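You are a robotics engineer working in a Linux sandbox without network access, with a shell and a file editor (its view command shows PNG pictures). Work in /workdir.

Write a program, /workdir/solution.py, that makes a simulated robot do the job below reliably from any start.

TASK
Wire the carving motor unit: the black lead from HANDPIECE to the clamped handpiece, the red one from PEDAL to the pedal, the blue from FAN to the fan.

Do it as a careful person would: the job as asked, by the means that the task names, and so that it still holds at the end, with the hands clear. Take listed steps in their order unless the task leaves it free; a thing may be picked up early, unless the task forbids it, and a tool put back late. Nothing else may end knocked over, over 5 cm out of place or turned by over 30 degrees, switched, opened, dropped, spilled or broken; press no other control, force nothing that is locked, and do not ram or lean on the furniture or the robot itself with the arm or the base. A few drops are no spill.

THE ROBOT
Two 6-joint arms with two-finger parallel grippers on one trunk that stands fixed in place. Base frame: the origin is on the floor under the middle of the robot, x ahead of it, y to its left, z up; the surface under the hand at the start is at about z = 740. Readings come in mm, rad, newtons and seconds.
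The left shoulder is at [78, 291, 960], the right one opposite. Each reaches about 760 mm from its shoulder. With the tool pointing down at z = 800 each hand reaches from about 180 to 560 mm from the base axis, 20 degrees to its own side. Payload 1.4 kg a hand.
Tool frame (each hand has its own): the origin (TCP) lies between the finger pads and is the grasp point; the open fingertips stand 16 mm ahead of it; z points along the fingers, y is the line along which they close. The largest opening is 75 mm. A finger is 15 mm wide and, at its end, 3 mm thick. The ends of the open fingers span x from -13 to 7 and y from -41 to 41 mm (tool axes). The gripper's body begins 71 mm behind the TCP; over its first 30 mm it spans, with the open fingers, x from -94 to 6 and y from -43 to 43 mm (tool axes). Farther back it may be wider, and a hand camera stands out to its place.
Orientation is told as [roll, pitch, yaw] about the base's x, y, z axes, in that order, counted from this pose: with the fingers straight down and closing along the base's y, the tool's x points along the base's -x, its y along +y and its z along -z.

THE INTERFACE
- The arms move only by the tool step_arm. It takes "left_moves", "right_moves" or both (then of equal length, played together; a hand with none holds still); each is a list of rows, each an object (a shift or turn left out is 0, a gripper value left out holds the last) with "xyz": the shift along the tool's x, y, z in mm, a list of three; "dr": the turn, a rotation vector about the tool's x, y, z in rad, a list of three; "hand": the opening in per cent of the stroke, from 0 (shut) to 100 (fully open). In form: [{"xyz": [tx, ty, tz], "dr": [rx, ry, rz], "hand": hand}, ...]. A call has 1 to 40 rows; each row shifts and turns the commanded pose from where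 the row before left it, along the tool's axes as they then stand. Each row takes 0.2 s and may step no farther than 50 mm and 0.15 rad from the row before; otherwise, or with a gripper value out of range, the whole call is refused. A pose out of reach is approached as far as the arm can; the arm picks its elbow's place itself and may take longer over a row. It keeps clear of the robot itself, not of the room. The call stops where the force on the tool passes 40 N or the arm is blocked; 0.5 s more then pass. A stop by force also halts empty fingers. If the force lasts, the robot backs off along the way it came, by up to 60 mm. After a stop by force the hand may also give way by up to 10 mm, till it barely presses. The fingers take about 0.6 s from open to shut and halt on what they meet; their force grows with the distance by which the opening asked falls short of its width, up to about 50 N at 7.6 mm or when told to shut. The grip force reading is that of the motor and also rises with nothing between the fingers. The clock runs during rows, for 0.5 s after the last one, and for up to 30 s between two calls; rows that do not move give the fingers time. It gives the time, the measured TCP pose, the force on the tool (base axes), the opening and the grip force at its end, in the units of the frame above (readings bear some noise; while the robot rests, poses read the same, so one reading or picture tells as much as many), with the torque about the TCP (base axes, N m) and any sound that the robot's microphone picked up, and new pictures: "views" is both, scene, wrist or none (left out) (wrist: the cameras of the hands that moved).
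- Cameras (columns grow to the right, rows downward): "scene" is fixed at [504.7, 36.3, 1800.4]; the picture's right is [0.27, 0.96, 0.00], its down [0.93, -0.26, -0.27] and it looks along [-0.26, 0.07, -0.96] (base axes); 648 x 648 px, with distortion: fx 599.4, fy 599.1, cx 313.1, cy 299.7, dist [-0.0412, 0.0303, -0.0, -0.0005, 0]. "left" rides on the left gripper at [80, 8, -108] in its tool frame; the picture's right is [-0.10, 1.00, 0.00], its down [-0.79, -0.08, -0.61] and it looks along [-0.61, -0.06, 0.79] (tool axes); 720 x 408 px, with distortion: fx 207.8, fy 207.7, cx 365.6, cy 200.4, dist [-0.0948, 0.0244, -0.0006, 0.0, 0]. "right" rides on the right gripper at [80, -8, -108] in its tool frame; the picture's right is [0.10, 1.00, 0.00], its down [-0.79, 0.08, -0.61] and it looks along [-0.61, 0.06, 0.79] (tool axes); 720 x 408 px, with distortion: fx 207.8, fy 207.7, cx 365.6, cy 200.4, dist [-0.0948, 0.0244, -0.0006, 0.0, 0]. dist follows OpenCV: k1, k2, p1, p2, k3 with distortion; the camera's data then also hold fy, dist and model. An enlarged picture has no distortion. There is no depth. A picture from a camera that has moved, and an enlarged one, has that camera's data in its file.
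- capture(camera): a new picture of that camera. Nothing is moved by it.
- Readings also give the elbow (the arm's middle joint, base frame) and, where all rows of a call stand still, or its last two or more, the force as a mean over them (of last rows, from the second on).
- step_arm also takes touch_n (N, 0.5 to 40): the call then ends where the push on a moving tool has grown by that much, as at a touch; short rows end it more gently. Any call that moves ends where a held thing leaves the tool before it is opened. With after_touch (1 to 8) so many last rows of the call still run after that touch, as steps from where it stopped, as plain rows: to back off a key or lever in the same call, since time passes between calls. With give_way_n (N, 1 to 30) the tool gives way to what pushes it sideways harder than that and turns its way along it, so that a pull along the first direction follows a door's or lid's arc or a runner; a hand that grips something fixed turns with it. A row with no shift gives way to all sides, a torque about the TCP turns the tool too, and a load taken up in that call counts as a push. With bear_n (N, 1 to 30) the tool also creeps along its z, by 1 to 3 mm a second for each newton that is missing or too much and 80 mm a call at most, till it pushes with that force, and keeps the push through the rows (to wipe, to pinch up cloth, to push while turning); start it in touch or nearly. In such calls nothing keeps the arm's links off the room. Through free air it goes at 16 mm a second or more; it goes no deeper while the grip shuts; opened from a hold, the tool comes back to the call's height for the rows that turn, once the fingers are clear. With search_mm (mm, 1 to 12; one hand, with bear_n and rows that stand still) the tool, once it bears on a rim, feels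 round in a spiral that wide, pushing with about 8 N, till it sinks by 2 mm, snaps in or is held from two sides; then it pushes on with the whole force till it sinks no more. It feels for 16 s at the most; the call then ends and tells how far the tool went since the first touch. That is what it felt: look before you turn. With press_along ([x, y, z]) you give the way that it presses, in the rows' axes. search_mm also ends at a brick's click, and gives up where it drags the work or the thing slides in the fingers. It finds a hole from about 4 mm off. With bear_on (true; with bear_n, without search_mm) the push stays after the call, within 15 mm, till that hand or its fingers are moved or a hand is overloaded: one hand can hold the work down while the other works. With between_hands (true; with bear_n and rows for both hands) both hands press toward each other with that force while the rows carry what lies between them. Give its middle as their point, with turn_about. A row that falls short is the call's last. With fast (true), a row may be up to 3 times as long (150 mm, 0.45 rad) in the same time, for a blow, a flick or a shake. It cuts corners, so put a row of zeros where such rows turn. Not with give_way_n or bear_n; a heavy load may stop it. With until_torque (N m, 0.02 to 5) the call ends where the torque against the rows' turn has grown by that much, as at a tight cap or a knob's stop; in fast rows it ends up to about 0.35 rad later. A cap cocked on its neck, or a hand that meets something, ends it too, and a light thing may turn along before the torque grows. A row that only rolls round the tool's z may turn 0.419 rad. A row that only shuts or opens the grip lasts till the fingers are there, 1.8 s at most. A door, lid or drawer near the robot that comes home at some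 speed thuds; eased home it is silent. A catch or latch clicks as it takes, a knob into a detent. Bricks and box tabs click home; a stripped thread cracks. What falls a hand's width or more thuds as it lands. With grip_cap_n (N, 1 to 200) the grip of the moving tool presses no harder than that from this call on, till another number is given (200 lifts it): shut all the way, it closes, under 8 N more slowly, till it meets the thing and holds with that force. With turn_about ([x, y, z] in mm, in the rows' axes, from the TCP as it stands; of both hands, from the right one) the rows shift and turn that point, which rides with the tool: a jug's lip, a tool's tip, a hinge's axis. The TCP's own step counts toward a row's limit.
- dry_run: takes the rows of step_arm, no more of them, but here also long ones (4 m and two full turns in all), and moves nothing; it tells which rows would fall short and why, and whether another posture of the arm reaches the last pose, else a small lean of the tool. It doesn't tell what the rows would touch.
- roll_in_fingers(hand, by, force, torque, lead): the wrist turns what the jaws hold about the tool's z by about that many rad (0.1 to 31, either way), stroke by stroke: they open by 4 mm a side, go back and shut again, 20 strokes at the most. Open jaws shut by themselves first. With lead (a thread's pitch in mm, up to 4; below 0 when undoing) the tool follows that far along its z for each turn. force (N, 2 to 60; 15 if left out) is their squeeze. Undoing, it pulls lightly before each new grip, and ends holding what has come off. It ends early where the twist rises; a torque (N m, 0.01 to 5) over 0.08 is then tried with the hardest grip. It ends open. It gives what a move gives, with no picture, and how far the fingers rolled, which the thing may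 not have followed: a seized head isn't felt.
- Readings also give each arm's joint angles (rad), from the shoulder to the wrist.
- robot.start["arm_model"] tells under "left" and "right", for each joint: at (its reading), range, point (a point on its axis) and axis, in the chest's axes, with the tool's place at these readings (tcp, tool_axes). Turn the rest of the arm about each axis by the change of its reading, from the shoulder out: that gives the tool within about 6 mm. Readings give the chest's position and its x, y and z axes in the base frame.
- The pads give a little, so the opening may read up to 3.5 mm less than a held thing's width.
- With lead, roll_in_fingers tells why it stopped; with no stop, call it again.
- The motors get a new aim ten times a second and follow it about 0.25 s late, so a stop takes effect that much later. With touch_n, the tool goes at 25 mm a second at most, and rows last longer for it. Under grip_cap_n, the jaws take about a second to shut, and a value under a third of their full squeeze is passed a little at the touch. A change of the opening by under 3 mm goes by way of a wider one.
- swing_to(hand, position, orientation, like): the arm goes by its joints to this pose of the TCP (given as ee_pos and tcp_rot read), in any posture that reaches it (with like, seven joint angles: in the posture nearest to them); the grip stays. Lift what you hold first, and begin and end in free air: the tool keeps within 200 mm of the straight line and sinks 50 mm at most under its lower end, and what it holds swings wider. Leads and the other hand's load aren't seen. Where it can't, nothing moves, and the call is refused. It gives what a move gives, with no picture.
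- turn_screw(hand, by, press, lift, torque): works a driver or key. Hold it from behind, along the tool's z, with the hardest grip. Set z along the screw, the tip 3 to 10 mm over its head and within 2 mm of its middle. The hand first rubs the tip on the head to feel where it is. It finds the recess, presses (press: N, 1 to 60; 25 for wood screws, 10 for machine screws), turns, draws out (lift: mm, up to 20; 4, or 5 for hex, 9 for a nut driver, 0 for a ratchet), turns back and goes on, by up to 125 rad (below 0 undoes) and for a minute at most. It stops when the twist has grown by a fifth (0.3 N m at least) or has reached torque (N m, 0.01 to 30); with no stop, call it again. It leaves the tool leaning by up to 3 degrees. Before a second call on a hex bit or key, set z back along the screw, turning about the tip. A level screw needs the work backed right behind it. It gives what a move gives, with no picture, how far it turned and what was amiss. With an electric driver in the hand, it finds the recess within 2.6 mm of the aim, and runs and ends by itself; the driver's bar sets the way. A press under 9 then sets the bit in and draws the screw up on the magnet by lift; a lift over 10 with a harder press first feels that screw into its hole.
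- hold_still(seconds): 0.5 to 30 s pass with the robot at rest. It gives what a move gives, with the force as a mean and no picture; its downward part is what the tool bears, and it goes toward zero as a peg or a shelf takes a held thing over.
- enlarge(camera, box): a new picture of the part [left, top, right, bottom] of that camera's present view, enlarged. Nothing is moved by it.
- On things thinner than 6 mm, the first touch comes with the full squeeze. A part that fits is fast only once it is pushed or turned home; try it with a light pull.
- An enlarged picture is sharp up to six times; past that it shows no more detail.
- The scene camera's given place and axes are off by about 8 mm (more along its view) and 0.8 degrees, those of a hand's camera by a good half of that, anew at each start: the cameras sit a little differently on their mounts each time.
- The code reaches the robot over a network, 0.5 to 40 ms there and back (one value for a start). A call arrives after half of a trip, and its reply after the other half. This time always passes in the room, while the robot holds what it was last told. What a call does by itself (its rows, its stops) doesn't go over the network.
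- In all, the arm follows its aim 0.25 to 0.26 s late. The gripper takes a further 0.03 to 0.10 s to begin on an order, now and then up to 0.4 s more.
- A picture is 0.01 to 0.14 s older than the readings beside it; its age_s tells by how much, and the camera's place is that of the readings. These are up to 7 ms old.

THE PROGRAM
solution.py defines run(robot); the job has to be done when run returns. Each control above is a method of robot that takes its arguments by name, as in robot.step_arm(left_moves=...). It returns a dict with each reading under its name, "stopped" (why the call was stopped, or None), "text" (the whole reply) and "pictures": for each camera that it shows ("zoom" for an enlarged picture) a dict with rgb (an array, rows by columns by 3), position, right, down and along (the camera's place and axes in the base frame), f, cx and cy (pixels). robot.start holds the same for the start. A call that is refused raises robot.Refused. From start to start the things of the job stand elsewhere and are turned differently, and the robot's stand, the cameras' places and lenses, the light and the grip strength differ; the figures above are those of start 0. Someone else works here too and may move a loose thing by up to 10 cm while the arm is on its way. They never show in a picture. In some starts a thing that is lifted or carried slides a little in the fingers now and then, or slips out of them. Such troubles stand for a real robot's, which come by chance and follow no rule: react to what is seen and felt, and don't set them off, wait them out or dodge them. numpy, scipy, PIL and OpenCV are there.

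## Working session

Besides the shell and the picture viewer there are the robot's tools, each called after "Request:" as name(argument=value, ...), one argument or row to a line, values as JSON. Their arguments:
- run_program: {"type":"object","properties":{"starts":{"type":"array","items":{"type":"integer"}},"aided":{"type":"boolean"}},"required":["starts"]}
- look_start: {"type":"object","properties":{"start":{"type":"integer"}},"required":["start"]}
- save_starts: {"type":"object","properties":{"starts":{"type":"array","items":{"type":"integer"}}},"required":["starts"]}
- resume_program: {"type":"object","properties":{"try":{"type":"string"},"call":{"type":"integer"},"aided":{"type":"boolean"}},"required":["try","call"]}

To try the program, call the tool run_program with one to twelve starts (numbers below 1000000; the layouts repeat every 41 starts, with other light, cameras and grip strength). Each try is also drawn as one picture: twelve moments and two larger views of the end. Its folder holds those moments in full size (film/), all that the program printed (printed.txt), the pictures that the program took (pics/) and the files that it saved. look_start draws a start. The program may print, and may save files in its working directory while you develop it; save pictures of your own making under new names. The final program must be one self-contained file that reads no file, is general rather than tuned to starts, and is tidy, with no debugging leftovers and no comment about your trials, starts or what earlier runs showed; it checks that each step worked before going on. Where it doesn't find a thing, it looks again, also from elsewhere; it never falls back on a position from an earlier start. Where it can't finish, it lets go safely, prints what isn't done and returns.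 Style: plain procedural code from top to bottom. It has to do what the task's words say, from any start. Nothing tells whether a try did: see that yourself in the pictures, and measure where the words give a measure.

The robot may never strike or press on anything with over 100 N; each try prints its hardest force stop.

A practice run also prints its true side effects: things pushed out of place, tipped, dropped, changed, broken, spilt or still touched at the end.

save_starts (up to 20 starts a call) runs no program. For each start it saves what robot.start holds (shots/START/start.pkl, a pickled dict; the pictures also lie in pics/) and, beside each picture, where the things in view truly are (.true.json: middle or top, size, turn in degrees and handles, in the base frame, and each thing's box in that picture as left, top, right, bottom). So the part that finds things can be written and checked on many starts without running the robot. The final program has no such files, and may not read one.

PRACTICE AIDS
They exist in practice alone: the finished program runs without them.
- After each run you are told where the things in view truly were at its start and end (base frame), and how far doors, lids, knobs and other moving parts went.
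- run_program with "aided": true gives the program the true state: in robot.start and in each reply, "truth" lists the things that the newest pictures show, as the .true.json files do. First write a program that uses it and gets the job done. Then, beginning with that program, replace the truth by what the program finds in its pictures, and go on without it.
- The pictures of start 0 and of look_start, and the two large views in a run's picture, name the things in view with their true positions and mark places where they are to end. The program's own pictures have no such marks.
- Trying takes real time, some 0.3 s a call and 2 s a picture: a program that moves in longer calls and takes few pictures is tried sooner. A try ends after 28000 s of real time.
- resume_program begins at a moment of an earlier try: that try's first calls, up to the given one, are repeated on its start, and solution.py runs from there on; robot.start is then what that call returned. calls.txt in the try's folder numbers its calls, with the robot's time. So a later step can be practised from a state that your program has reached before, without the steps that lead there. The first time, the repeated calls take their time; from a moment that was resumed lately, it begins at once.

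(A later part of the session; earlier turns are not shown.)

```bash
cd /workdir && cat src/e_plan.py src/f_handle.py
```

```text
# ---------------------------------------------------------------- planning

def room_from_leads(points, skip=None):
    """Distance on the bench from each point to the nearest lead, but for the one skipped."""
    mapped = np.vstack([[[9999, 9999]]] + [state["map"][colour] for colour in LEADS if colour != skip])
    return cKDTree(mapped).query(points[..., :2])[0]


def usable(hand, places, attitudes, margin, boxes=None):
    """Which of the tool poses the arm reaches with that much room round it."""
    angles, reached = postures(hand, places, attitudes)
    reached[reached] = clearance(hand, angles[reached], OPEN, boxes or obstacles()) > margin
    return reached


def grasp_poses(grasp, middles, yaws):
    """For plugs lying so: where the TCP grips each, where it first looks from, and the tool's axes."""
    frames = attitude(0, np.asarray(yaws) + grasp["flip"], grasp["roll"]) @ FINGERS_DOWN
    axes = frames @ attitude(grasp["lean"])
    forward, up = frames[..., 0], frames[..., 2]
    height = grasp["lift"] + tip_depth(axes, 2 * PLUG_HALF[1]) - PLUG_HALF[2]
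    places = middles - grasp["ahead"] * forward + up * (height / up[..., 2])[..., None]
    return places, places + 75 * up + max(0, 25 - 0.7 * grasp["lean"]) * forward, axes


def graspable(grasp, middles, yaws, margin=5):
    """Which of the plugs lying so can be gripped with that grasp."""
    places, overs, axes = grasp_poses(grasp, np.reshape(middles, (-1, 3)), np.atleast_1d(yaws))
    good = np.ones(len(places), bool)
    for share in (0, 1, 0.3, 0.6):
        if good.any():
            good[good] = usable(grasp["hand"], (places + share * (overs - places))[good], axes[good], margin)
    return good


def surely_graspable(grasp, plug):
    return graspable(grasp, [plug["middle"]] * 2, [plug["yaw"] - 3, plug["yaw"] + 3]).all()


def mishaps(grasp):
    """How often a like grasp has failed since the last plug went in."""
    return sum(failed["hand"] == grasp["hand"] and abs(failed["lean"] - grasp["lean"]) < 4 for failed in state["failed"])


def plugging_grasps(name):
    """The grasps with which a hand can press a plug home into the socket, best first."""
    socket, grasps = state["sockets"][name], []
    for hand in sorted(SIDE, key=lambda hand: -SIDE[hand] * socket[1]):
        for lean in (36, 44, 27, 48, 18):
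            for ahead in (15, 18):
                grasp = {"hand": hand, "lean": lean, "ahead": ahead, "roll": 0, "flip": 0, "lift": 0}
                place, _, axes = grasp_poses(dict(grasp, lean=lean + NOSE_UP), socket - PLUG_HALF[0] * X, 0)
                if usable(hand, place + [[0, 0, 0], [-30, 0, 0], [-30, 27, 32], [-30, -27, 32]], [axes] * 4, 5).all():
                    grasps.append(grasp)
                    break
    return sorted(grasps, key=lambda grasp: (mishaps(grasp), grasp["ahead"]))


def room_for_fingers(colour, middles, yaws):
    """Distance from the axis of each plug lying so to the other leads."""
    along = attitude(0, np.atleast_1d(yaws))[:, None, :, 0] * np.linspace(-16, 20, 7)[:, None]
    return room_from_leads(np.reshape(middles, (-1, 1, 3)) + along, colour).min(1)


def plan_plugging(plug, name):
    """A grasp that takes the plug straight into the socket, or None.  Other leads matter less after each shift."""
    if room_for_fingers(plug["colour"], plug["middle"], plug["yaw"])[0] < OPEN / 2 + 3 - 5 * len(state["laid"]):
        return None
    return next((grasp for grasp in plugging_grasps(name) if surely_graspable(grasp, plug)), None)


def shifting_grasps(plug):
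    """The grasps that can lift the plug where it lies, with the fingertips above other leads: (cost, grasp)."""
    crowding = {}
    for offset in (0, -5, 5, -9, 9):
        pads = grid(plug["middle"], heading(plug["yaw"]), np.array([-6, 0, 6]) + offset, heading(plug["yaw"] + 90), [-8, 0, 8])
        crowding[offset] = abs(offset) + 6 * max(0, 5 - room_from_leads(pads, plug["colour"]).min())
    offset = min(crowding, key=crowding.get)
    grasps = []
    for hand, lean, roll, flip, lift in itertools.product(SIDE, (0, 15, 30, 45), (0, 12, -12, 24, -24), (0, 180), (4, 8.5)):
        grasp = {"hand": hand, "lean": lean, "ahead": 2 + lean / 10 + (offset if flip else -offset),
                 "roll": roll, "flip": flip, "lift": lift - abs(roll) / 8}
        grasps.append((1.5 * abs(roll) + flip / 4 + abs(lean - 15) / 3 + 20 * (lift - 4) + 25 * mishaps(grasp), grasp))
    return sorted(grasps, key=lambda pair: pair[0])


def resting_spots(plug, name):
    """Where the plug might be laid so that it can be gripped for its socket: middles, headings and costs."""
    forward, aside, turned = np.meshgrid([-240, -180, -120, -80, -50, -30, -15, 0, 20, 40, 60, 80, 100, 120, 140, 170],
                                         [-140, -110, -85, -65, -45, -22, 0, 22, 45, 65, 85, 110, 140], np.arange(-120, 121, 15))
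    middles = plug["middle"] + np.outer(forward, heading(plug["yaw"])) + np.outer(aside, heading(plug["yaw"] + 90))
    yaws = plug["yaw"] + turned.ravel()
    # The springy cable trails behind a plug that is drawn aside; pushed back, it bows and turns the plug to the devices.
    pushed, drawn = np.maximum(0, -forward), np.maximum(0, forward)
    trailing = np.degrees(np.arctan2(aside, 110 + np.abs(aside) / 2 + drawn))
    strain = turned - trailing + np.clip(plug["yaw"] + trailing, -5.5 * np.sqrt(pushed), 5.5 * np.sqrt(pushed))
    anchored = partner(name) in state["plugged"]
    costs = (pushed + 0.4 * drawn + 0.6 * np.abs(aside) + strain ** 2 / (3 if anchored else 8)).ravel()
    free = on_bench(middles, 40) & ~at_devices(middles, 18)
    fits, roomy = np.zeros((2, len(yaws)), bool)
    for grasp, (good, margin) in itertools.product(plugging_grasps(name), ((fits, 8), (roomy, 17))):
        untried = free & ~good & (costs < 500) & (np.cos(np.radians(yaws)) > -0.7)
        if untried.any():
            good[untried] = graspable(grasp, middles[untried], yaws[untried], margin)
    costs += ndimage.convolve1d(1.0 - fits.reshape(turned.shape), [10, 45, 60, 45, 10]).ravel() + 50 * ~roomy
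    costs += 2 * ~fits * np.linalg.norm(middles - state["sockets"][name] + 55 * X, axis=1)
    for laid in state["laid"]:
        costs += 150 * (np.linalg.norm(middles - laid["middle"], axis=1) + np.abs(yaws - laid["yaw"]) < 30)
    costs += 6 * np.maximum(0, 28 - room_for_fingers(plug["colour"], middles, yaws))
    costs += 60 * strands_between(middles[:, 1], name, 20)
    if anchored:
        costs += 2 * np.maximum(0, np.linalg.norm(middles - state["sockets"][partner(name)] + 40 * X, axis=1) - LEAD_REACH)
    best = np.flatnonzero(free)[np.argsort(costs[free])[:200]]
    return middles[best], yaws[best], costs[best]


def plan_shift(plug, name):
    """How to lay the plug elsewhere, where it can be gripped for its socket: the grasp and the plug as laid, or None."""
    state["laid"].append(plug)
    middles, yaws, costs = resting_spots(plug, name)
    best, least = None, np.inf
    for cost, grasp in shifting_grasps(plug):
        hopeful = np.flatnonzero(costs + cost < least)
        if len(hopeful) and surely_graspable(grasp, plug):
            hopeful = hopeful[graspable(dict(grasp, roll=0), middles[hopeful], yaws[hopeful], 8)]
            if len(hopeful):
                spot = hopeful[costs[hopeful].argmin()]
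                best, least = (grasp, dict(plug, middle=middles[spot], yaw=yaws[spot])), cost + costs[spot]
    return best


def plan_haul(colour, plug, name, anchor):
    """How to draw a hidden or badly placed plug out by its cable: (stretch, grasp, stretch as laid), or None."""
    points = np.unique(np.round(state["map"][colour] / 4) * 4, axis=0)
    points = points[~at_devices(points, 0)]
    if len(points) < 10:
        return None
    _, pieces = connected_components(distance_matrix(points, points) < 22)
    sizes = np.bincount(pieces)
    points = points[sizes[pieces] >= min(40, sizes.max())]
    gaps = distance_matrix(points, points)

    def along_from(point):
        return dijkstra(gaps * np.maximum(1, gaps / 12), indices=np.linalg.norm(points - point[:2], axis=1).argmin())

    end = np.r_[plug["middle"][:2] if plug else points[along_from(anchor).argmax()], BENCH]
    way = (state["sockets"][name] - 70 * X - end) * [2, 1, 0]
    wanted = 100 if plug else 220
    lengths, swerves, turns = np.array(list(itertools.product(wanted * np.array([1, 0.75, 0.5, 0.3]), range(-50, 51, 25),
                                                              (0, 30, -30, 60, -60)))).T
    pulls = np.array([length * heading(bearing(way) + swerve) for length, swerve in zip(lengths, swerves)])
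    costs = np.abs(along_from(end) - 35) + 8 * np.maximum(0, 18 - room_from_leads(points, colour))
    costs += 300 * strands_between(points[:, 1], name, 25) * on_bench(end, 10)
    best, least = None, np.inf
    for index in np.argsort(costs)[::5]:
        stretch = stretch_near(colour, points[index], bearing(end[:2] - points[index]))
        if costs[index] > least or not stretch or not on_bench(stretch["middle"], 12):
            continue
        spots = stretch["middle"] + pulls
        taut = np.linalg.norm(spots - anchor, axis=1) - np.linalg.norm(stretch["middle"] - anchor)
        totals = costs[index] + 1.5 * (wanted - lengths) + np.abs(swerves) + np.abs(turns) / 2
        totals += 2 * np.maximum(0, taut) * (partner(name) in state["plugged"])
        for lean, flip, hand in itertools.product((15, 35, 0), (0, 180), SIDE):
            grasp = {"hand": hand, "lean": lean, "ahead": 0, "roll": 0, "flip": flip, "lift": 0}
            hopeful = np.flatnonzero((totals + 40 * mishaps(grasp) < least) & on_bench(spots, 30))
            if len(hopeful) and surely_graspable(grasp, stretch):
                hopeful = hopeful[graspable(grasp, spots[hopeful], stretch["yaw"] + turns[hopeful], 10)]
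                if len(hopeful):
                    spot = hopeful[totals[hopeful].argmin()]
                    least = totals[spot] + 40 * mishaps(grasp)
                    best = stretch, grasp, dict(stretch, middle=spots[spot], yaw=stretch["yaw"] + turns[spot])
    return best


def partner(name):
    return next(pair[1 - pair.index(name)] for pair in LEADS.values() if name in pair)


def strands_between(y, name, margin=0):
    """How many plugged-in cable ends cross the bench between y and both sockets of this socket's lead."""
    low, high = sorted(state["sockets"][end][1] for end in (name, partner(name)))
    strands, y = np.array([state["sockets"][other][1] for other in state["plugged"]]), np.asarray(y)[..., None]
    return ((y - margin < strands) & (strands < low) | (high < strands) & (strands < y + margin)).sum(-1)


def assign_plugs(loose):
    """Which loose plug is to go into which free socket: the shortest ways in all.  An unseen plug lies beyond its cable."""
    assigned = {}
    for colour, pair in LEADS.items():
        free = [name for name in pair if name not in state["plugged"]]
        places = [plug["middle"][:2] for plug in loose[colour]]
        if len(state["map"][colour]):
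            places.append(np.median(state["map"][colour], axis=0))
        names = min(itertools.permutations(free), key=lambda names: sum(np.sum((place - state["sockets"][name][:2]) ** 2)
                                                                        for name, place in zip(names, places)))
        assigned.update(zip(names, loose[colour]))
    return assigned


# ---------------------------------------------------------------- handling

def holds_plug(hand):
    """Whether the fingers stand as far apart as a plug is wide, across its flats or its edges."""
    return 11.5 < finger_gap(hand) < 21


def holds(hand, thing):
    return 1.2 < finger_gap(hand) < 21 if "cable" in thing else holds_plug(hand)


def let_go(hand, rise):
    """Open the fingers and draw the hand away by rise."""
    set_gap(hand, OPEN)
    place, axes = tool_pose(hand)
    move(hand, place + rise, axes, pace=15)


def approach(plug, grasp):
    """Bring the hand over the plug, following it if it lies elsewhere; how to grip it then, or None."""
    hand = grasp["hand"]
    park(OTHER[hand])
    for _ in range(3):
        _, over, axes = grasp_poses(grasp, plug["middle"], plug["yaw"])
        travel(hand, over, axes, gap=OPEN)
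        expected, plug = plug, look_near(hand, plug)
        if plug is None:
            break
        yaws = plug["yaw"] + np.array([0, 5, -5, 10, -10])
        good = graspable(grasp, [plug["middle"]] * len(yaws), yaws, 1)
        if not good.any():
            break
        plug["yaw"] = yaws[good.argmax()]
        if np.linalg.norm(plug["middle"] - expected["middle"]) < 15 and heading(plug["yaw"]) @ heading(expected["yaw"]) > 0.96:
            return plug
    return None


def straddle(plug, grasp):
    """Lower the open fingers round the plug; where its middle is, judged by where they meet the bench."""
    hand, middle = grasp["hand"], plug["middle"]
    place, over, axes = grasp_poses(grasp, middle, plug["yaw"])
    sight = camera_poses(hand, state["angles"][hand])[0][0] - middle
    move(hand, place + 0.3 * (over - place), axes, pace=15)
    if grasp["lift"]:
        move(hand, place - Z, axes, pace=6)
        return middle
    touch_down(hand, place, axes)
    # An arm that sags is nearer to the bench than it reads, and so is the plug along the line of sight.
    level = tip_height(hand)
    nearer = sight / sight[2] * np.clip(level - 1.5, -3, 5) * [1, 1, 0]
    aim = place + level * Z
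    for _ in range(0 if "cable" in plug else 2):
        miss = (tool_pose(hand)[0] - place - nearer) @ heading(plug["yaw"])
        if abs(miss) < 2:
            break
        aim = aim - 0.7 * miss * heading(plug["yaw"])
        follow(hand, line_path(hand, [(aim + 14 * Z, axes), (aim, axes)], 6), rest=3)
    return np.r_[(middle + nearer)[:2], BENCH + level + GRIP_HEIGHT]


def pick(plug, grasp):
    """Grip the plug and lift it a little.  Gives its middle and direction in the tool frame, or None with the hand empty."""
    hand, plug = grasp["hand"], approach(plug, grasp)
    if plug is None:
        state["failed"].append(grasp)
        return None
    place, over, axes = grasp_poses(grasp, plug["middle"], plug["yaw"])
    middle = straddle(plug, grasp)
    set_gap(hand, 0)
    tcp, held = tool_pose(hand)
    if holds(hand, plug):
        move(hand, place + 0.45 * (over - place), axes, pace=12)
        if holds(hand, plug):
            return (middle - tcp) @ held * [1, 0, 1], unit(heading(plug["yaw"]) @ held * [1, 0, 1])
    state["failed"].append(grasp)
    let_go(hand, over - tool_pose(hand)[0])
    return None


def lay_down(grasp, plug, hoist=0):
    """Lay what is held as plug tells, first hoisting it over that place if asked; how it then lies, or None."""
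    hand = grasp["hand"]
    place, over, axes = grasp_poses(dict(grasp, roll=0), plug["middle"], plug["yaw"])
    carry(hand, place + 0.4 * (over - place), axes, pace=15)
    if hoist:
        move(hand, over + hoist * Z, axes, pace=15)
    move(hand, place, axes, pace=10)
    let_go(hand, over - place)
    state["laid"].append(plug)
    seen = look_near(hand, plug)
    return seen if seen and heading(seen["yaw"]) @ heading(plug["yaw"]) > 0 else None


def draw_out(hand, name, lean):
    """Hold the plug high over the bench's end, so that the lead's other plug slides out from under the earlier leads."""
    home, (low, high) = state["sockets"][partner(name)], state["bench"]
    side = np.sign(state["sockets"][name][1] - home[1])
    end = home[1] + side * 35
    y = np.clip(end + side * TRAIL[-1], low[1] + 25, high[1] - 25)
    middle = np.array([home[0] - 85, y, BENCH + np.interp(abs(y - end), TRAIL, TRAIL_HEIGHT)])
    for short, yaw, tilt in itertools.product((0, 40, 80, 120), (80, 60, 40, 20), (lean, lean - 15, lean + 15)):
        place, axes = middle - 15 * heading(side * yaw) - short * (side * Y + Z) / 2, attitude(tilt, side * yaw)
        if usable(hand, [place], [axes], 15)[0]:
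            travel(hand, place, axes, floor=BENCH + 70, pace=15)
            travel(hand, np.r_[state["sockets"][name][:2] - [70, 0], place[2]], attitude(lean), pace=20)
            return


def pin_place(hand, tip):
    tcp, axes = tool_pose(hand)
    return tcp + axes @ tip


def line_up(hand, tip, target, axes):
    """Glide the pin's tip along the socket's axis to the target; gives how far beside it the tip ends."""
    offset = np.zeros(3)
    for _ in range(4):
        place = target + offset - axes @ tip
        follow(hand, line_path(hand, [(place - 16 * X, axes), (place, axes)], 6), rest=4)
        miss = (pin_place(hand, tip) - target) * [0, 1, 1]
        if np.linalg.norm(miss) < 1.2:
            break
        offset = np.clip(offset - 0.7 * miss, -6, 6)
    return np.linalg.norm(miss)


def press_home(hand, tip, hole, lean):
    """Feel for the socket with the lined-up plug, press and rock it till it snaps, then try it with a light pull."""
    ahead = state["command"][hand] - state["angles"][hand]
    heard = len(state["sounds"])

    def push(depths, forces, rock=0):
        """Aim the tip at these depths, with the soft joints commanded ahead by what these forces bend them."""
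        axes = attitude(min(lean + rock, STEEPEST))
        angles, _ = postures(hand, hole + np.outer(depths, X) - axes @ tip, [axes] * len(depths))
        tcp, now, points, directions = chain(hand, angles)
        bend = jacobian(tcp + now @ tip, points, directions)[:, 0] * np.array(forces)[:, None] / STIFFNESS
        command(hand, angles + ahead + bend, rest=1)
        return pin_place(hand, tip) - hole

    def snapped():
        return "snap" in state["sounds"][heard:].split("pop")[-1]

    at = push([-4], [0.3])
    for depth in np.arange(-1.5, 22, 2.5):
        before, at = at, push([depth], [0.3])
        if depth - at[0] > 2 and at[0] - before[0] < 1.2:
            break
    else:
        return False
    for force, rock in PRESSES:
        at = push(at[0] + np.array([1, 2]), [force - 2, force], rock)
        if snapped() or np.linalg.norm(at[1:]) > 4 + force / 4 or "force" in str(state["reply"]["stopped"]):
            break
    seated = push(at[0] - np.array([0.1, 0.25]) * force, [force / 2, 0], rock)[0]
    if not snapped():
        return False
    pulled = push([seated - 1], [-3], rock)[0]
    push([seated], [0], rock)
    return snapped() and pulled > seated - 4


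def plug_in(hand, name, grip):
    """Carry the held plug to the socket and press it in; True once it has snapped in and is let go."""
    middle, direction = grip
    tip = middle + (PLUG_HALF[0] + PIN) * direction
    lean = np.degrees(np.arctan2(direction[2], -direction[0])) + NOSE_UP
    leans = lean - np.array([0, 2, 4, 6])
    lean = leans[postures(hand, state["sockets"][name] - 25 * X - attitude(leans) @ tip, attitude(leans))[1].argmax()]
    socket = sight_socket(hand, name, tip, attitude(lean))
    for across, up in AIMS:
        if socket is None or not holds_plug(hand):
            break
        hole = socket + [0, SIDE[hand] * across, up]
        miss = line_up(hand, tip, hole - 7 * X, attitude(lean))
        if miss < 4 and holds_plug(hand) and press_home(hand, tip, hole, lean):
            state["plugged"].add(name)
            state.update(failed=[], laid=[])
            let_go(hand, np.array([-15, 0, 60]))
            return True
        place, now = tool_pose(hand)
        move(hand, place + (hole - pin_place(hand, tip) - 18) * X, now, pace=8, rest=0)
    return False


def haul(name, assigned):
    """Draw the plug for this socket, seen or not, toward the open bench by its cable."""
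    colour, other = next(colour for colour, pair in LEADS.items() if name in pair), partner(name)
    anchor = assigned[other]["middle"] if other in assigned else state["sockets"][other] - 40 * X
    plan = plan_haul(colour, assigned.get(name), name, anchor)
    if plan and pick(*plan[:2]):
        lay_down(*plan[1:], hoist=0 if name in assigned else 50)


def is_trapped(name, assigned):
    """Whether the plug for this free socket lies, or unseen may lie, beyond a lead that is plugged in."""
    if name in assigned:
        return bool(strands_between(assigned[name]["middle"][1], name, 30))
    return name not in state["plugged"] and bool(state["plugged"])


def connect(name, assigned, lay_first):
    """Take the plug into the socket, laying it elsewhere first if it can't be gripped for that as it lies."""
    plug = assigned[name]
    grasp = None if lay_first else plan_plugging(plug, name)
    if grasp is None:
        plan = plan_shift(plug, name)
        if plan is None:
            haul(name, assigned)
        plug = plan and pick(plug, plan[0]) and lay_down(*plan)
        grasp = plug and plan_plugging(plug, name)
    grip = grasp and pick(plug, grasp)
    if not grip:
        return
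    if is_trapped(partner(name), assigned):
        draw_out(grasp["hand"], name, grasp["lean"])
    if not plug_in(grasp["hand"], name, grip):
        state["failed"].append(grasp)
        below = dict(plug, middle=np.r_[state["sockets"][name][:2] - [70, 0], plug["middle"][2]], yaw=0)
        middles, yaws, costs = resting_spots(below, name)
        spot = np.argmin(costs + 1000 * ~graspable(grasp, middles, yaws, 8))
        lay_down(grasp, dict(plug, middle=middles[spot], yaw=yaws[spot]))
```

```bash
cd /workdir && cat src/y_setup.py src/z_main.py src/devtrace.py; cat ed.py
```

```text
def prepare(robot):
    start = robot.start
    state.clear()
    state.update(robot=robot, angles={}, sounds="", sockets={}, plugged=set(), failed=[], laid=[],
                 map={colour: np.zeros((0, 2)) for colour in LEADS})
    note(start)
    chest, chest_axes = np.array(start["chest position"]), np.array(start["chest axes"])
    for hand in SIDE:
        given = {key: np.array(value, float) for key, value in start["arm_model"][hand].items()}
        model = {"at": given["at"][JOINTS], "range": given["range"][JOINTS],
                 "point": chest + given["point"][JOINTS] @ chest_axes, "axis": unit(given["axis"][JOINTS] @ chest_axes),
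                 "tcp": chest + given["tcp"] @ chest_axes, "tool": turn(turn_vector((given["tool_axes"] @ chest_axes).T))}
        lens = start["pictures"][hand]
        tcp, axes = read_pose(hand)
        camera = turn(turn_vector(axes.T @ np.array([lens["right"], lens["down"], lens["along"]]).T))
        own = dict(model=model, lens=lens, mount=((lens["position"] - tcp) @ axes, camera), errors=np.zeros(18),
                   aim=(tcp, axes), aim_known=True, command=state["angles"][hand], lag=np.tile(FRICTION_LAG, (2, 1)),
                   edges=[], tips=[], sightings=[], touches=[])
        for key, value in own.items():
            state.setdefault(key, {})[hand] = value


def next_socket(assigned, tries):
    """The socket to fill next: of the first unfinished lead, the one whose plug is easier to take."""
    def difficulty(name):
        if name not in assigned:
            return 2500 + 300 * tries[name]
        return (1500 * is_trapped(name, assigned) + 500 * (plan_plugging(assigned[name], name) is None) + 300 * tries[name]
                + abs(assigned[name]["middle"][1] - state["sockets"][name][1]))

    for pair in LEADS.values():
        free = [name for name in pair if name not in state["plugged"]]
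        if free:
            return min(free, key=difficulty)
    return None


def wire_up():
    """Plug the leads in, one after the other, looking the bench over before each step and after the last."""
    tries, view = dict.fromkeys(ORDER, 0), 0
    for _ in range(ROUNDS):
        assigned = assign_plugs(map_bench(VIEW_SHIFTS[view % len(VIEW_SHIFTS)]))
        name = next_socket(assigned, tries)
        if name is None:
            return
        tries[name] += 1
        view = 0 if name in assigned else view + 1
        if view == 1:
            continue
        if view or tries[name] % 4 == 0 or tries[name] < 3 and strands_between(assigned[name]["middle"][1], name) > 1:
            haul(name, assigned)
        else:
            connect(name, assigned, lay_first=tries[name] % 4 == 3)


def run(robot):
    prepare(robot)
    for hand in SIDE:
        park(hand)
    for hand in SIDE:
        look_round(hand)
    if any(survey_sockets(np.array(offset)) for offset in VIEW_SHIFTS):
        map_bench()
        for hand in SIDE:
            touch_bench(hand)
        wire_up()
    for hand in sorted(SIDE, key=lambda hand: tool_pose(hand)[0][2]):
        park(hand)
    for name in ORDER:
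        if name not in state["plugged"]:
            print("Not done: no plug is in the socket", name)


def _true(colour, near):
    L = [t for t in state['robot'].truth or [] if t['name'] == colour + ' plug']
    return min(L, key=lambda t: np.linalg.norm(np.array(t['centre']) - near)) if L else None
def _tsock():
    h = state['sockets']['HANDPIECE']; x0 = round((h[0] + 62.5 - 21) / 50) * 50 + 21; y0 = round((h[1] - 10) / 50) * 50 + 10
    return {k: np.array(v) for k, v in dict(HANDPIECE=(x0-62.5,y0,780),PEDAL=(x0-62.5,y0-78,780),FAN=(x0-62.5,y0+78,780),handpiece=(x0-96.5,y0-210,785),pedal=(x0-72.5,y0-350,764),fan=(x0-47.5,y0+225,772)).items()}
def _after_look(r, hand, plug, *a):
    t = _true(plug['colour'], plug['middle'])
    if t: _say('      true', t['centre'], t['tilt'], 'err', None if r is None else r['middle'] - t['centre'])
def _after_line(r, hand, tip, target, axes):
    name = min(state['sockets'], key=lambda n: np.linalg.norm(state['sockets'][n] - target))
    e = dict(kind='aim', n=state['robot'].n, name=name, hand=hand, tip=tip, target=target, pose=tool_pose(hand), true=None, tsock=_tsock()[name], sock=state['sockets'][name])
    if state['robot'].truth:
        shoot(hand, corners(target, [30, 30, 20]))
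        t = e['true'] = _true([c for c, p in LEADS.items() if name in p][0], target)
        if t: _say('      true tip', np.array(t['centre']) + [25, 0, 0] - _tsock()[name], t['tilt'], 'model', pin_place(hand, tip) - state['sockets'][name])
    _LOG.append(e)
def _after_press(r, hand, tip, hole, axes):
    aim = [e for e in _LOG if e['kind'] == 'aim'][-1]; aim['ok'] = r
    calls = [e for e in _LOG if e['kind'] == 'call' and e['n'] > aim['n'] and e['name'] == 'step_arm']
    tcp, ax, _, _ = chain(hand, np.array([c['reply'][hand + '_joint angles'] for c in calls])[:, JOINTS])
    aim['path'] = tcp + ax @ tip - hole
    _say('      path', ' '.join('%.1f,%.0f,%.0f%s' % (*p, '*' * ('heard' in c['reply'])) for p, c in zip(aim['path'], calls)))
def _after_gap(r, hand, gap):
    tcp, axes = tool_pose(hand)
    _say('      pose', _short((tcp, axes)), 'tip z %.1f' % (tcp[2] - tip_depth(axes, 14) - BENCH))
def _after_pick(r, plug, grasp): _say('      grasp', list(grasp.values()))
_AFTER.update(pick=_after_pick, draw_out=lambda r, hand, *a: _after_gap(r, hand, 0), look_near=_after_look, line_up=_after_line, press_home=_after_press, set_gap=_after_gap)
for _n in 'survey_sockets map_bench look_near sight_socket next_socket plan_shift plan_haul straddle draw_out pick line_up press_home set_gap'.split(): _trace(_n)
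def _verdict(robot):
    aims = [e for e in _LOG if e['kind'] == 'aim']
    print('t=%.0f' % state['reply']['time'], 'maps', sum(e['kind'] == 'pic' and e['by'] == 'map_bench' for e in _LOG) // 2, 'presses', [sum(e['name'] == n for e in aims) for n in ORDER])
def sub(f,a,b,n=1):
    s=open(f).read(); assert a in s,(f,a); open(f,'w').write(s.replace(a,b) if n==0 else s.replace(a,b,n))
def between(f,a,b,new):
    s=open(f).read(); i=s.index(a); j=s.index(b,i) if b else len(s); open(f,'w').write(s[:i]+new+s[j:])
A,B,C,D,E,F,S,M=['/workdir/src/%s.py'%n for n in 'a_base b_calib c_sockets d_plugs e_plan f_handle y_setup z_main'.split()]
```

```bash
cd /workdir && cat src/b_calib.py src/c_sockets.py src/d_plugs.py
```

```text
# ---------------------------------------------------------------- calibration

def note_edges(hand):
    """Record the straight edges in view; most run along an axis of the bench frame."""
    picture = shoot(hand)
    grey = (255 * (cv2.cvtColor(picture["rgb"], cv2.COLOR_RGB2GRAY) / 255) ** 0.7).astype(np.uint8)
    segments = cv2.createLineSegmentDetector().detect(grey)[0]
    if segments is None:
        return
    starts, ends = segments[:, 0, :2], segments[:, 0, 2:]
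    lengths = np.linalg.norm(ends - starts, axis=1)
    middles = (starts + ends) / 2 - [picture["cx"], picture["cy"]]
    on_gripper = (middles[:, 1] > -35) & (np.abs(middles[:, 0]) < 150)
    keep = ~on_gripper & (lengths > 14)
    if keep.any():
        normals = unit(np.cross(to_rays(picture, starts[keep]), to_rays(picture, ends[keep])))
        state["edges"][hand].append((picture["angles"], normals, np.hypot(0.006, 0.35 / lengths[keep])))


def note_fingertips(hand):
    """Record where the camera sees its own open fingertips, dark against the wall."""
    half = finger_gap(hand) / 2 + 1.3
    tcp, axes = tool_pose(hand)
    picture = shoot(hand, tcp + corners([TIP_X, 0, TIP_Z], [0, half + 20, 25]) @ axes.T)
    camera = mount(hand)
    for side in (1, -1):
        tip = np.array([TIP_X, side * half, TIP_Z])
        points = grid(tip, camera[1][:, 1], np.arange(-15, 15, 0.2), Y, np.arange(-15, 15, 0.2))
        grey = cv2.GaussianBlur(sample(picture, points, camera)[0].mean(2), (0, 0), 1)
        labels, _ = ndimage.label(grey < (np.percentile(grey[-5:], 5) + np.median(grey)) / 2)
        finger = (labels == labels[-1, grey[-1].argmin()]) & (labels > 0)
        rows, columns = np.nonzero(finger)
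        if len(rows) and rows.min() > 0 and finger[rows.min():rows.min() + 6].sum(1).max() < 30:
            seen = points[rows.min(), int(round(columns[rows < rows.min() + 6].mean()))]
            state["tips"][hand].append((tip, unit(seen - camera[0]) @ camera[1]))


def misfit(hand, errors, sockets, edges):
    """How badly the arm's errors and the socket places explain what this hand saw and touched."""
    parts = [errors / ERROR_SPREAD]
    angles, index, normals, directions, weights = edges
    _, axes = camera_poses(hand, angles, errors)
    parts.append(np.einsum("ni,nij,nj->n", directions, axes[index], normals) * weights)
    place, camera = mount(hand, errors)
    parts += [(unit(tip - place) - camera @ ray) / 0.002 for tip, ray in state["tips"][hand]]
    if state["sightings"][hand]:
        names, angles, rays = zip(*state["sightings"][hand])
        places, axes = camera_poses(hand, np.array(angles), errors)
        away = np.array([sockets[name] for name in names]) - places
        reach = np.linalg.norm(away, axis=1, keepdims=True)
        parts.append(((away - reach * np.einsum("nij,nj->ni", axes, rays)) / (0.3 + 0.003 * reach)).ravel())
    for angles, gap in state["touches"][hand]:
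        tcp, axes, _, _ = chain(hand, angles, errors)
        parts.append(tcp[:, 2] - tip_depth(axes, gap) - BENCH)
    return np.concatenate(parts)


def matched_edges(hand, slack):
    """Give each recorded edge the bench axis it best runs along, and a weight."""
    angles, normals, spreads = zip(*state["edges"][hand])
    index = np.repeat(np.arange(len(angles)), [len(part) for part in normals])
    normals, spread = np.vstack(normals), np.hypot(np.concatenate(spreads), slack)
    off = np.abs(np.einsum("nij,nj->ni", camera_poses(hand, np.array(angles))[1][index], normals))
    weights = 0.5 / spread / (1 + (off.min(1) / spread / 1.5) ** 2)
    return np.array(angles), index, normals, np.eye(3)[off.argmin(1)], weights


def calibrate(slacks=(0,)):
    """Fit both arms' errors and the socket places to all that was recorded."""
    names = list(state["sockets"])
    heights = [BENCH + SOCKET_HEIGHT[name] for name in names]

    def unpack(values):
        return dict(zip(SIDE, values[:36].reshape(2, 18) * ERROR_SPREAD)), dict(zip(names, values[36:].reshape(-1, 3)))

    def residuals(values, edges):
        errors, sockets = unpack(values)
        return np.concatenate([misfit(hand, errors[hand], sockets, edges[hand]) for hand in SIDE]
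                              + [(values[38::3] - heights) / 1.0])

    for slack in slacks:
        values = np.concatenate([state["errors"][hand] / ERROR_SPREAD for hand in SIDE] + list(state["sockets"].values()))
        edges = {hand: matched_edges(hand, slack) for hand in SIDE}
        fit = least_squares(residuals, values, args=(edges,), loss="soft_l1", f_scale=2, max_nfev=40, ftol=1e-4)
        state["errors"], state["sockets"] = unpack(fit.x)


def look_round(hand):
    """Let the hand see its fingertips and the room's edges from several postures."""
    side = SIDE[hand]
    travel(hand, np.array([330, side * 130, BENCH + 240]), attitude(55), gap=STROKE)
    note_fingertips(hand)
    travel(hand, np.array([300, side * 80, BENCH + 170]), attitude(35, -side * 80), gap=OPEN)
    note_edges(hand)
    travel(hand, np.array([300, side * 380, BENCH + 190]), attitude(22, side * 65))
    note_edges(hand)
    park(hand)
    note_edges(hand)


def touch_bench(hand):
    """Feel the bench's height with the fingertips at a spot that is free of leads."""
    low, high = state["bench"]
    spots = grid(BENCH * Z, X, np.arange(low[0] + 30, high[0], 15), Y, np.arange(low[1] + 40, high[1] - 40, 20)).reshape(-1, 3)
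    axes = attitude(25)
    places = spots - axes @ [TIP_X, 0, TIP_Z]
    merit = np.minimum(room_from_leads(spots), 35) - np.abs(spots[:, 1] - SIDE[hand] * 120) / 30
    merit[~usable(hand, places, np.tile(axes, (len(spots), 1, 1)), 15)] = -np.inf
    if np.isfinite(merit.max()):
        place = places[merit.argmax()]
        park(OTHER[hand])
        travel(hand, place + 20 * Z, axes, gap=OPEN)
        if touch_down(hand, place + 4 * Z, axes):
            state["touches"][hand].append((state["angles"][hand], finger_gap(hand)))
    calibrate()


# ---------------------------------------------------------------- sockets

def ring_mean(image, inner, outer):
    """Mean over a ring (radii in pixels) round each pixel."""
    span = np.arange(-int(outer), int(outer) + 1)
    radius = np.hypot(span[:, None], span)
    kernel = ((radius >= inner) & (radius <= outer)).astype(np.float32)
    return cv2.filter2D(image, -1, kernel / kernel.sum())


def find_holes(picture, middle, half_width, half_height, cell):
    """Dark holes in even surroundings on the upright plane through middle, best first: (score, place, kind)."""
    points = grid(middle, Z, np.arange(-half_height - 14, half_height + 14, cell),
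                  Y, np.arange(-half_width - 14, half_width + 14, cell))
    colours, shown = sample(picture, points)
    grey = colours[..., :2].mean(2)
    around = ring_mean(grey, 5 / cell, 8.3 / cell)
    uneven = np.sqrt(np.maximum(ring_mean(cv2.blur(grey, (3, 3)) ** 2, 5 / cell, 8.3 / cell) - around ** 2, 0))
    darkness = around - ring_mean(grey, 0, 2.6 / cell)
    score = darkness / (uneven + 0.04 * around + 0.5) * (ring_mean(shown.astype(np.float32), 0, 12 / cell) > 0.99)
    edge = int(14 / cell)
    peaks = (score > 3) & (score == ndimage.maximum_filter(score, edge))
    holes = []
    for row, column in np.argwhere(peaks[edge:-edge, edge:-edge]) + edge:
        near = np.s_[row - edge:row + edge + 1, column - edge:column + edge + 1]
        radius = np.linalg.norm(points[near] - points[row, column], axis=2)
        weights = np.clip((around[row, column] - grey[near]) / darkness[row, column], 0.3, 0.7) - 0.3
        place = np.average(points[near][radius < 4.5], axis=0, weights=weights[radius < 4.5])
        red, _, blue = colours[near][(radius > 5) & (radius < 8)].mean(0)
        ringed = np.median(grey[near][(radius > 11.7) & (radius < 13)]) < 0.82 * around[row, column]
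        holes.append((score[row, column], place, "fan" if blue < 0.3 * red else "ring" if ringed else "handpiece"))
    return sorted(holes, key=lambda hole: -hole[0])


def sweep_for_sockets(picture):
    """The sockets in a picture, each placed where its ray comes down to a socket's height."""
    eye, _ = viewpoint(picture)
    found = []
    for x in np.arange(eye[0] + 140, eye[0] + 480, 28):
        for _, seen, kind in find_holes(picture, np.array([x, eye[1], BENCH + 35]), 300, 26, 0.7):
            place = eye + (seen - eye) * (BENCH + SOCKET_HEIGHT.get(kind, 35) - eye[2]) / (seen[2] - eye[2])
            found += [hole for hole in find_holes(picture, place, 3, 3, 0.35)[:1] if hole[2] == kind]
    found.sort(key=lambda hole: -hole[0])
    return [(*hole, picture) for index, hole in enumerate(found)
            if all(abs(hole[1][1] - better[1][1]) > 25 for better in found[:index])]


def label_ink(picture, socket):
    """How much lettering stands over a socket of the unit; it grows with the length of the word."""
    grey = sample(picture, grid(socket, Z, np.arange(17, 35, 0.5), Y, np.arange(-32, 32, 0.5)))[0].mean(2)
    return (cv2.morphologyEx(grey, cv2.MORPH_TOPHAT, np.ones((9, 9))) > 0.35 * np.median(grey)).any(0).mean()


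def name_sockets(holes):
    """Group the holes of several pictures into the six sockets, by name; None unless all are there."""
    groups = []
    for hole in sorted(holes, key=lambda hole: -hole[0]):
        same = [group for group in groups if (np.abs(group[0][1] - hole[1])[:2] < [60, 32]).all()]
        same[0].append(hole) if same else groups.append([hole])
    groups.sort(key=lambda group: -sum(hole[0] for hole in group))
    kinds = {kind: [group for group in groups if group[0][2] == kind] for kind in ("ring", "fan", "handpiece")}
    if len(kinds["ring"]) < 4 or not kinds["fan"] or not kinds["handpiece"]:
        return None
    middle = np.median([group[0][1][1] for group in kinds["ring"][:4]])
    *panel, pedal = sorted(kinds["ring"][:4], key=lambda group: abs(group[0][1][1] - middle))
    panel.sort(key=lambda group: np.median([label_ink(picture, place) for _, place, _, picture in group]))
    words = sorted((pair[0] for pair in LEADS.values()), key=len)
    return dict(zip(words, panel), pedal=pedal, fan=kinds["fan"][0], handpiece=kinds["handpiece"][0])


def note_sighting(name, picture, place):
    eye, axes = viewpoint(picture)
    state["sightings"][picture["hand"]].append((name, picture["angles"], unit(place - eye) @ axes))


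def sight_socket(hand, name, tip, axes):
    """Look at a socket past the held plug, from both sides; where this hand finds it, or None."""
    sightings = state["sightings"][hand]
    first = len(sightings)
    for number, offset in enumerate(SIGHTING_PLACES):
        if number == 2 and len(sightings) > first or not holds_plug(hand):
            break
        carry(hand, state["sockets"][name] + offset - axes @ tip, axes, pace=25)
        picture = shoot(hand, corners(state["sockets"][name], [0, 35, 35]))
        for _, place, _ in find_holes(picture, state["sockets"][name], 14, 14, 0.3)[:1]:
            note_sighting(name, picture, place)
    if len(sightings) == first:
        return None
    calibrate()
    _, angles, rays = zip(*sightings[first:])
    eyes, cameras = camera_poses(hand, np.array(angles))
    rays = np.einsum("nij,nj->ni", cameras, rays)
    return np.mean(eyes + rays * (state["sockets"][name][0] - eyes[:, :1]) / rays[:, :1], axis=0)


def survey_sockets(shift):
    """Look along the row of devices with each hand and place the six sockets; False if one isn't found."""
    pictures = []
    for hand, side in SIDE.items():
        for y in (30, 190, 350):
            travel(hand, np.array([312, side * y, BENCH + 170]) + shift, attitude(42), gap=OPEN)
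            note_edges(hand)
            pictures.append(shoot(hand, corners([480, side * y, BENCH + 40], [110, 170, 30])))
        park(hand)
    state.update(sockets={}, sightings={hand: [] for hand in SIDE})
    calibrate((0.08, 0.05, 0.03, 0.015, 0.005, 0))
    named = name_sockets([hole for picture in pictures for hole in sweep_for_sockets(picture)])
    if named is None:
        return False
    for name, holes in named.items():
        state["sockets"][name] = holes[0][1]
        for _, place, _, picture in holes:
            note_sighting(name, picture, place)
    calibrate((0, 0))
    return True


# ---------------------------------------------------------------- leads and plugs

def bench_view(picture, low, high, cell, height=PLUG_HALF[2]):
    """The picture laid on the bench between two corners: its points, and masks of wood and of each lead."""
    points = grid((BENCH + height) * Z, X, np.arange(low[0], high[0], cell), Y, np.arange(low[1], high[1], cell))
    colours, shown = sample(picture, points)
    eye, axes = viewpoint(picture)
    rays = (points - eye) @ axes
    shown &= (rays[..., 1] < -0.15 * rays[..., 2]) | (np.abs(rays[..., 0]) > 0.75 * rays[..., 2])
    shown &= ~at_devices(points, -5)
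    bench = shown & on_bench(points)
    view = {"points": points, "cell": cell, "eye": eye, "shown": shown}
    if bench.sum() < 100:
        return dict(view, **{name: bench & False for name in ("wood", *LEADS)})
    tint = (cv2.GaussianBlur(colours, (0, 0), 0.7) + 2) / np.median(colours[bench] + 2, axis=0)
    view["wood"] = shown & (np.abs(np.log(tint / tint[..., :1])) < [1, 0.15, 0.25]).all(2) & (tint[..., 0] > 0.5)
    weight = (view["wood"] & bench)[..., None].astype(np.float32)
    window = (int(50 / cell),) * 2
    red, green, blue = (tint * (cv2.blur(weight, window)[..., None] + 0.02) / (cv2.blur(tint * weight, window) + 0.02)).transpose(2, 0, 1)
    shown &= on_bench(points, -2)
    view["red"] = shown & (green < 0.75) & (red > 1.3 * green)
    view["blue"] = shown & (red < 0.75) & (blue - red > 0.45)
    bluish = cv2.dilate(view["blue"].astype(np.uint8), disc(2 / cell)).astype(bool)
    dark = (red < 0.62) & (blue > 1.2 * red) | (red < 0.56) & ~at_devices(points, 11) & on_bench(points, 2)
    view["black"] = shown & dark & ~bluish & ~view["red"]
    for colour in LEADS:
        labels, _ = ndimage.label(cv2.morphologyEx(view[colour].astype(np.uint8), cv2.MORPH_OPEN, disc(1 / cell)))
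        view[colour] = (labels > 0) & (np.bincount(labels.ravel())[labels] > 40 / cell ** 2)
    return view


def at_devices(points, margin):
    """Which points lie in the row of devices, its front moved out by margin."""
    return np.any([(points[..., 0] > low[0] - margin) & (points[..., 1] > low[1] - 26) & (points[..., 1] < high[1] + 26)
                   for low, high in device_boxes() if low[2] < BENCH], axis=0)


def on_bench(points, margin=0):
    low, high = state["bench"]
    return ((points[..., :2] > low + margin) & (points[..., :2] < high - margin)).all(-1)


def plug_pattern(view, middle, yaw):
    """What a plug should look like in the view: positive on its outline's inside, negative just outside."""
    reach = int(42 / view["cell"])
    axes = np.array([heading(yaw), heading(yaw + 90), Z])

    def outline(points):
        rays = middle + points @ axes - view["eye"]
        flat = view["eye"] + rays * (middle[2] - view["eye"][2]) / rays[:, 2:] - middle
        hull = cv2.convexHull(np.round((flat[:, 1::-1] / view["cell"] + reach) * 16).astype(np.int32))
        return cv2.fillConvexPoly(np.zeros((2 * reach + 1,) * 2, np.uint8), hull, 1, shift=4)

    body = outline(np.vstack([corners(0, PLUG_HALF - 2 + 2 * axis) for axis in np.eye(3)]))
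    tail = outline(corners(-22 * X, [8, 2, 2])) & ~body
    band = cv2.dilate(body | outline(corners(22 * X, [4, 1, 1])), disc(4 / view["cell"]))
    band &= ~body & ~outline(corners(-22 * X, [8, 4, 4]))
    return ((body + tail) / (body + tail).sum() - band / band.sum()).astype(np.float32)


def disc(radius):
    return cv2.getStructuringElement(cv2.MORPH_ELLIPSE, (2 * int(radius) + 1,) * 2)


def find_plugs(view, colour):
    """The plugs of a colour that lie in the view, best first."""
    others = np.any([view[other] for other in LEADS if other != colour], axis=0) | ~view["shown"]
    edge = int(56 / view["cell"])
    evidence = np.pad(view[colour] + 0.3 * others, edge, constant_values=0.3).astype(np.float32)
    filled = ring_mean(view[colour].astype(np.float32), 0, 9 / view["cell"])
    filled = cv2.GaussianBlur(filled, (0, 0), 3 / view["cell"])
    plugs = []
    for _ in range(8):
        row, column = np.unravel_index(filled.argmax(), filled.shape)
        if filled[row, column] < 0.45:
            break
        cv2.circle(filled, (int(column), int(row)), int(20 / view["cell"]), 0, -1)
        middle, patch = view["points"][row, column], evidence[row:row + 2 * edge + 1, column:column + 2 * edge + 1]

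        def fit(yaw):
            scores = cv2.matchTemplate(patch, plug_pattern(view, middle, yaw), cv2.TM_CCORR)
            shift = (np.array(np.unravel_index(scores.argmax(), scores.shape)) - len(scores) // 2) * view["cell"]
            return {"colour": colour, "score": scores.max(), "middle": middle + np.r_[shift, 0], "yaw": yaw}

        rough = max(map(fit, range(-180, 180, 12)), key=lambda plug: plug["score"])
        yaws = rough["yaw"] + np.arange(-12, 13, 1.5)
        scores = ndimage.gaussian_filter1d([fit(yaw)["score"] for yaw in yaws], 1.5, mode="nearest")
        plugs.append(fit(yaws[scores.argmax()]))
    return distinct([plug for plug in plugs if plug["score"] > 0.55])


def distinct(plugs):
    plugs = sorted(plugs, key=lambda plug: -plug["score"])
    return [plug for index, plug in enumerate(plugs)
            if all(np.linalg.norm(plug["middle"] - better["middle"]) > 22 for better in plugs[:index])]


def measure_bench(views):
    """The corners of the wooden bench top in front of the devices."""
    wood = np.any([view["wood"] for view in views], axis=0)
    spans = []
    for axis in (1, 0):
        counts = ndimage.median_filter(wood.sum(axis), 9)
        labels, _ = ndimage.label(counts > 0.4 * counts.max())
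        spans.append(np.flatnonzero(labels == np.bincount(labels)[1:].argmax() + 1)[[0, -1]])
    low, high = views[0]["points"][tuple(spans)][:, :2]
    return low + 4, np.array([state["bench"][1][0], high[1] - 4])


def note_view(view):
    """Bring the map of the leads up to date where the view shows the bench; give the loose plugs in it."""
    plugs = []
    for colour in LEADS:
        old = state["map"][colour]
        cells = (old - view["points"][0, 0, :2]).T / view["cell"]
        hidden = ndimage.map_coordinates(view["shown"].astype(np.uint8), cells, order=0) == 0
        thin = np.s_[::round(2 / view["cell"]), ::round(2 / view["cell"])]
        state["map"][colour] = np.vstack([old[hidden], view["points"][thin][view[colour][thin]][:, :2]])
        plugs += find_plugs(view, colour)
    seated = [state["sockets"][name] - 20 * X - view["eye"] for name in state["plugged"]]
    return [plug for plug in plugs
            if all(np.linalg.norm(np.cross(unit(plug["middle"] - view["eye"]), ray)) > 14 for ray in seated)]


def stretch_near(colour, middle, yaw):
    """The stretch of mapped cable nearest to a point, given like a plug that heads roughly toward yaw."""
    points, centre = state["map"][colour], middle[:2]
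    for _ in range(3):
        distances = np.linalg.norm(points - centre, axis=1)
        near = points[distances < min(distances.min(initial=99), 30) + 11]
        if len(near) < 8:
            return None
        centre = near.mean(0)
    way = np.linalg.svd(near - centre, full_matrices=False)[2][0]
    way = way if way @ heading(yaw)[:2] > 0 else -way
    return {"colour": colour, "cable": True, "middle": np.r_[centre, BENCH + PLUG_HALF[2]], "yaw": bearing(way)}


def look_near(hand, plug, reach=60):
    """Look closely at where a plug or stretch of cable should lie; how it lies, or None."""
    colour, middle = plug["colour"], plug["middle"]
    picture = shoot(hand, corners(middle, [reach, reach, 0]))
    seen = note_view(bench_view(picture, middle - 1.5 * reach, middle + 1.5 * reach, 0.5))
    if "cable" in plug:
        return stretch_near(colour, middle, plug["yaw"])
    seen = [other for other in seen if other["colour"] == colour and np.linalg.norm(other["middle"] - middle) < reach]
    return min(seen, key=lambda other: np.linalg.norm(other["middle"] - middle) - 100 * other["score"], default=None)


def map_bench(shift=(0, 0, 0)):
    """Look down on the bench with each hand: which sockets are still filled, and the loose plugs by colour."""
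    sockets = np.array(list(state["sockets"].values()))
    low, high = sockets.min(0) - [260, 220, 0], sockets.max(0) + [0, 260, 0]
    pictures = []
    for hand in sorted(SIDE, key=lambda hand: tool_pose(hand)[0][2]):
        middle = np.array([np.median(sockets[:, 0]) - 105, (low[1] + high[1]) / 2 + SIDE[hand] * 200, BENCH])
        travel(hand, middle + [-58, 0, 235] + shift, attitude(15, SIDE[hand] * 5))
        pictures.append(shoot(hand, corners(middle, [120, 270, 0])))
    if "bench" not in state:
        state["bench"] = low[:2] + [130, 220], high[:2] + [100, -260]
        state["bench"] = measure_bench([bench_view(picture, low, high, 1) for picture in pictures])
    for name, picture in itertools.product(sorted(state["plugged"]), pictures):
        if any(score > 5 for score, _, _ in find_holes(picture, state["sockets"][name], 8, 8, 0.5)):
            state["plugged"].discard(name)
    plugs = []
    for picture in pictures:
        view = bench_view(picture, low, high, 1)
        plugs += [dict(plug, score=plug["score"] - abs(plug["middle"][1] - view["eye"][1]) / 2000) for plug in note_view(view)]
    return {colour: distinct([plug for plug in plugs if plug["colour"] == colour])[:len(set(pair) - state["plugged"])]
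            for colour, pair in LEADS.items()}
```

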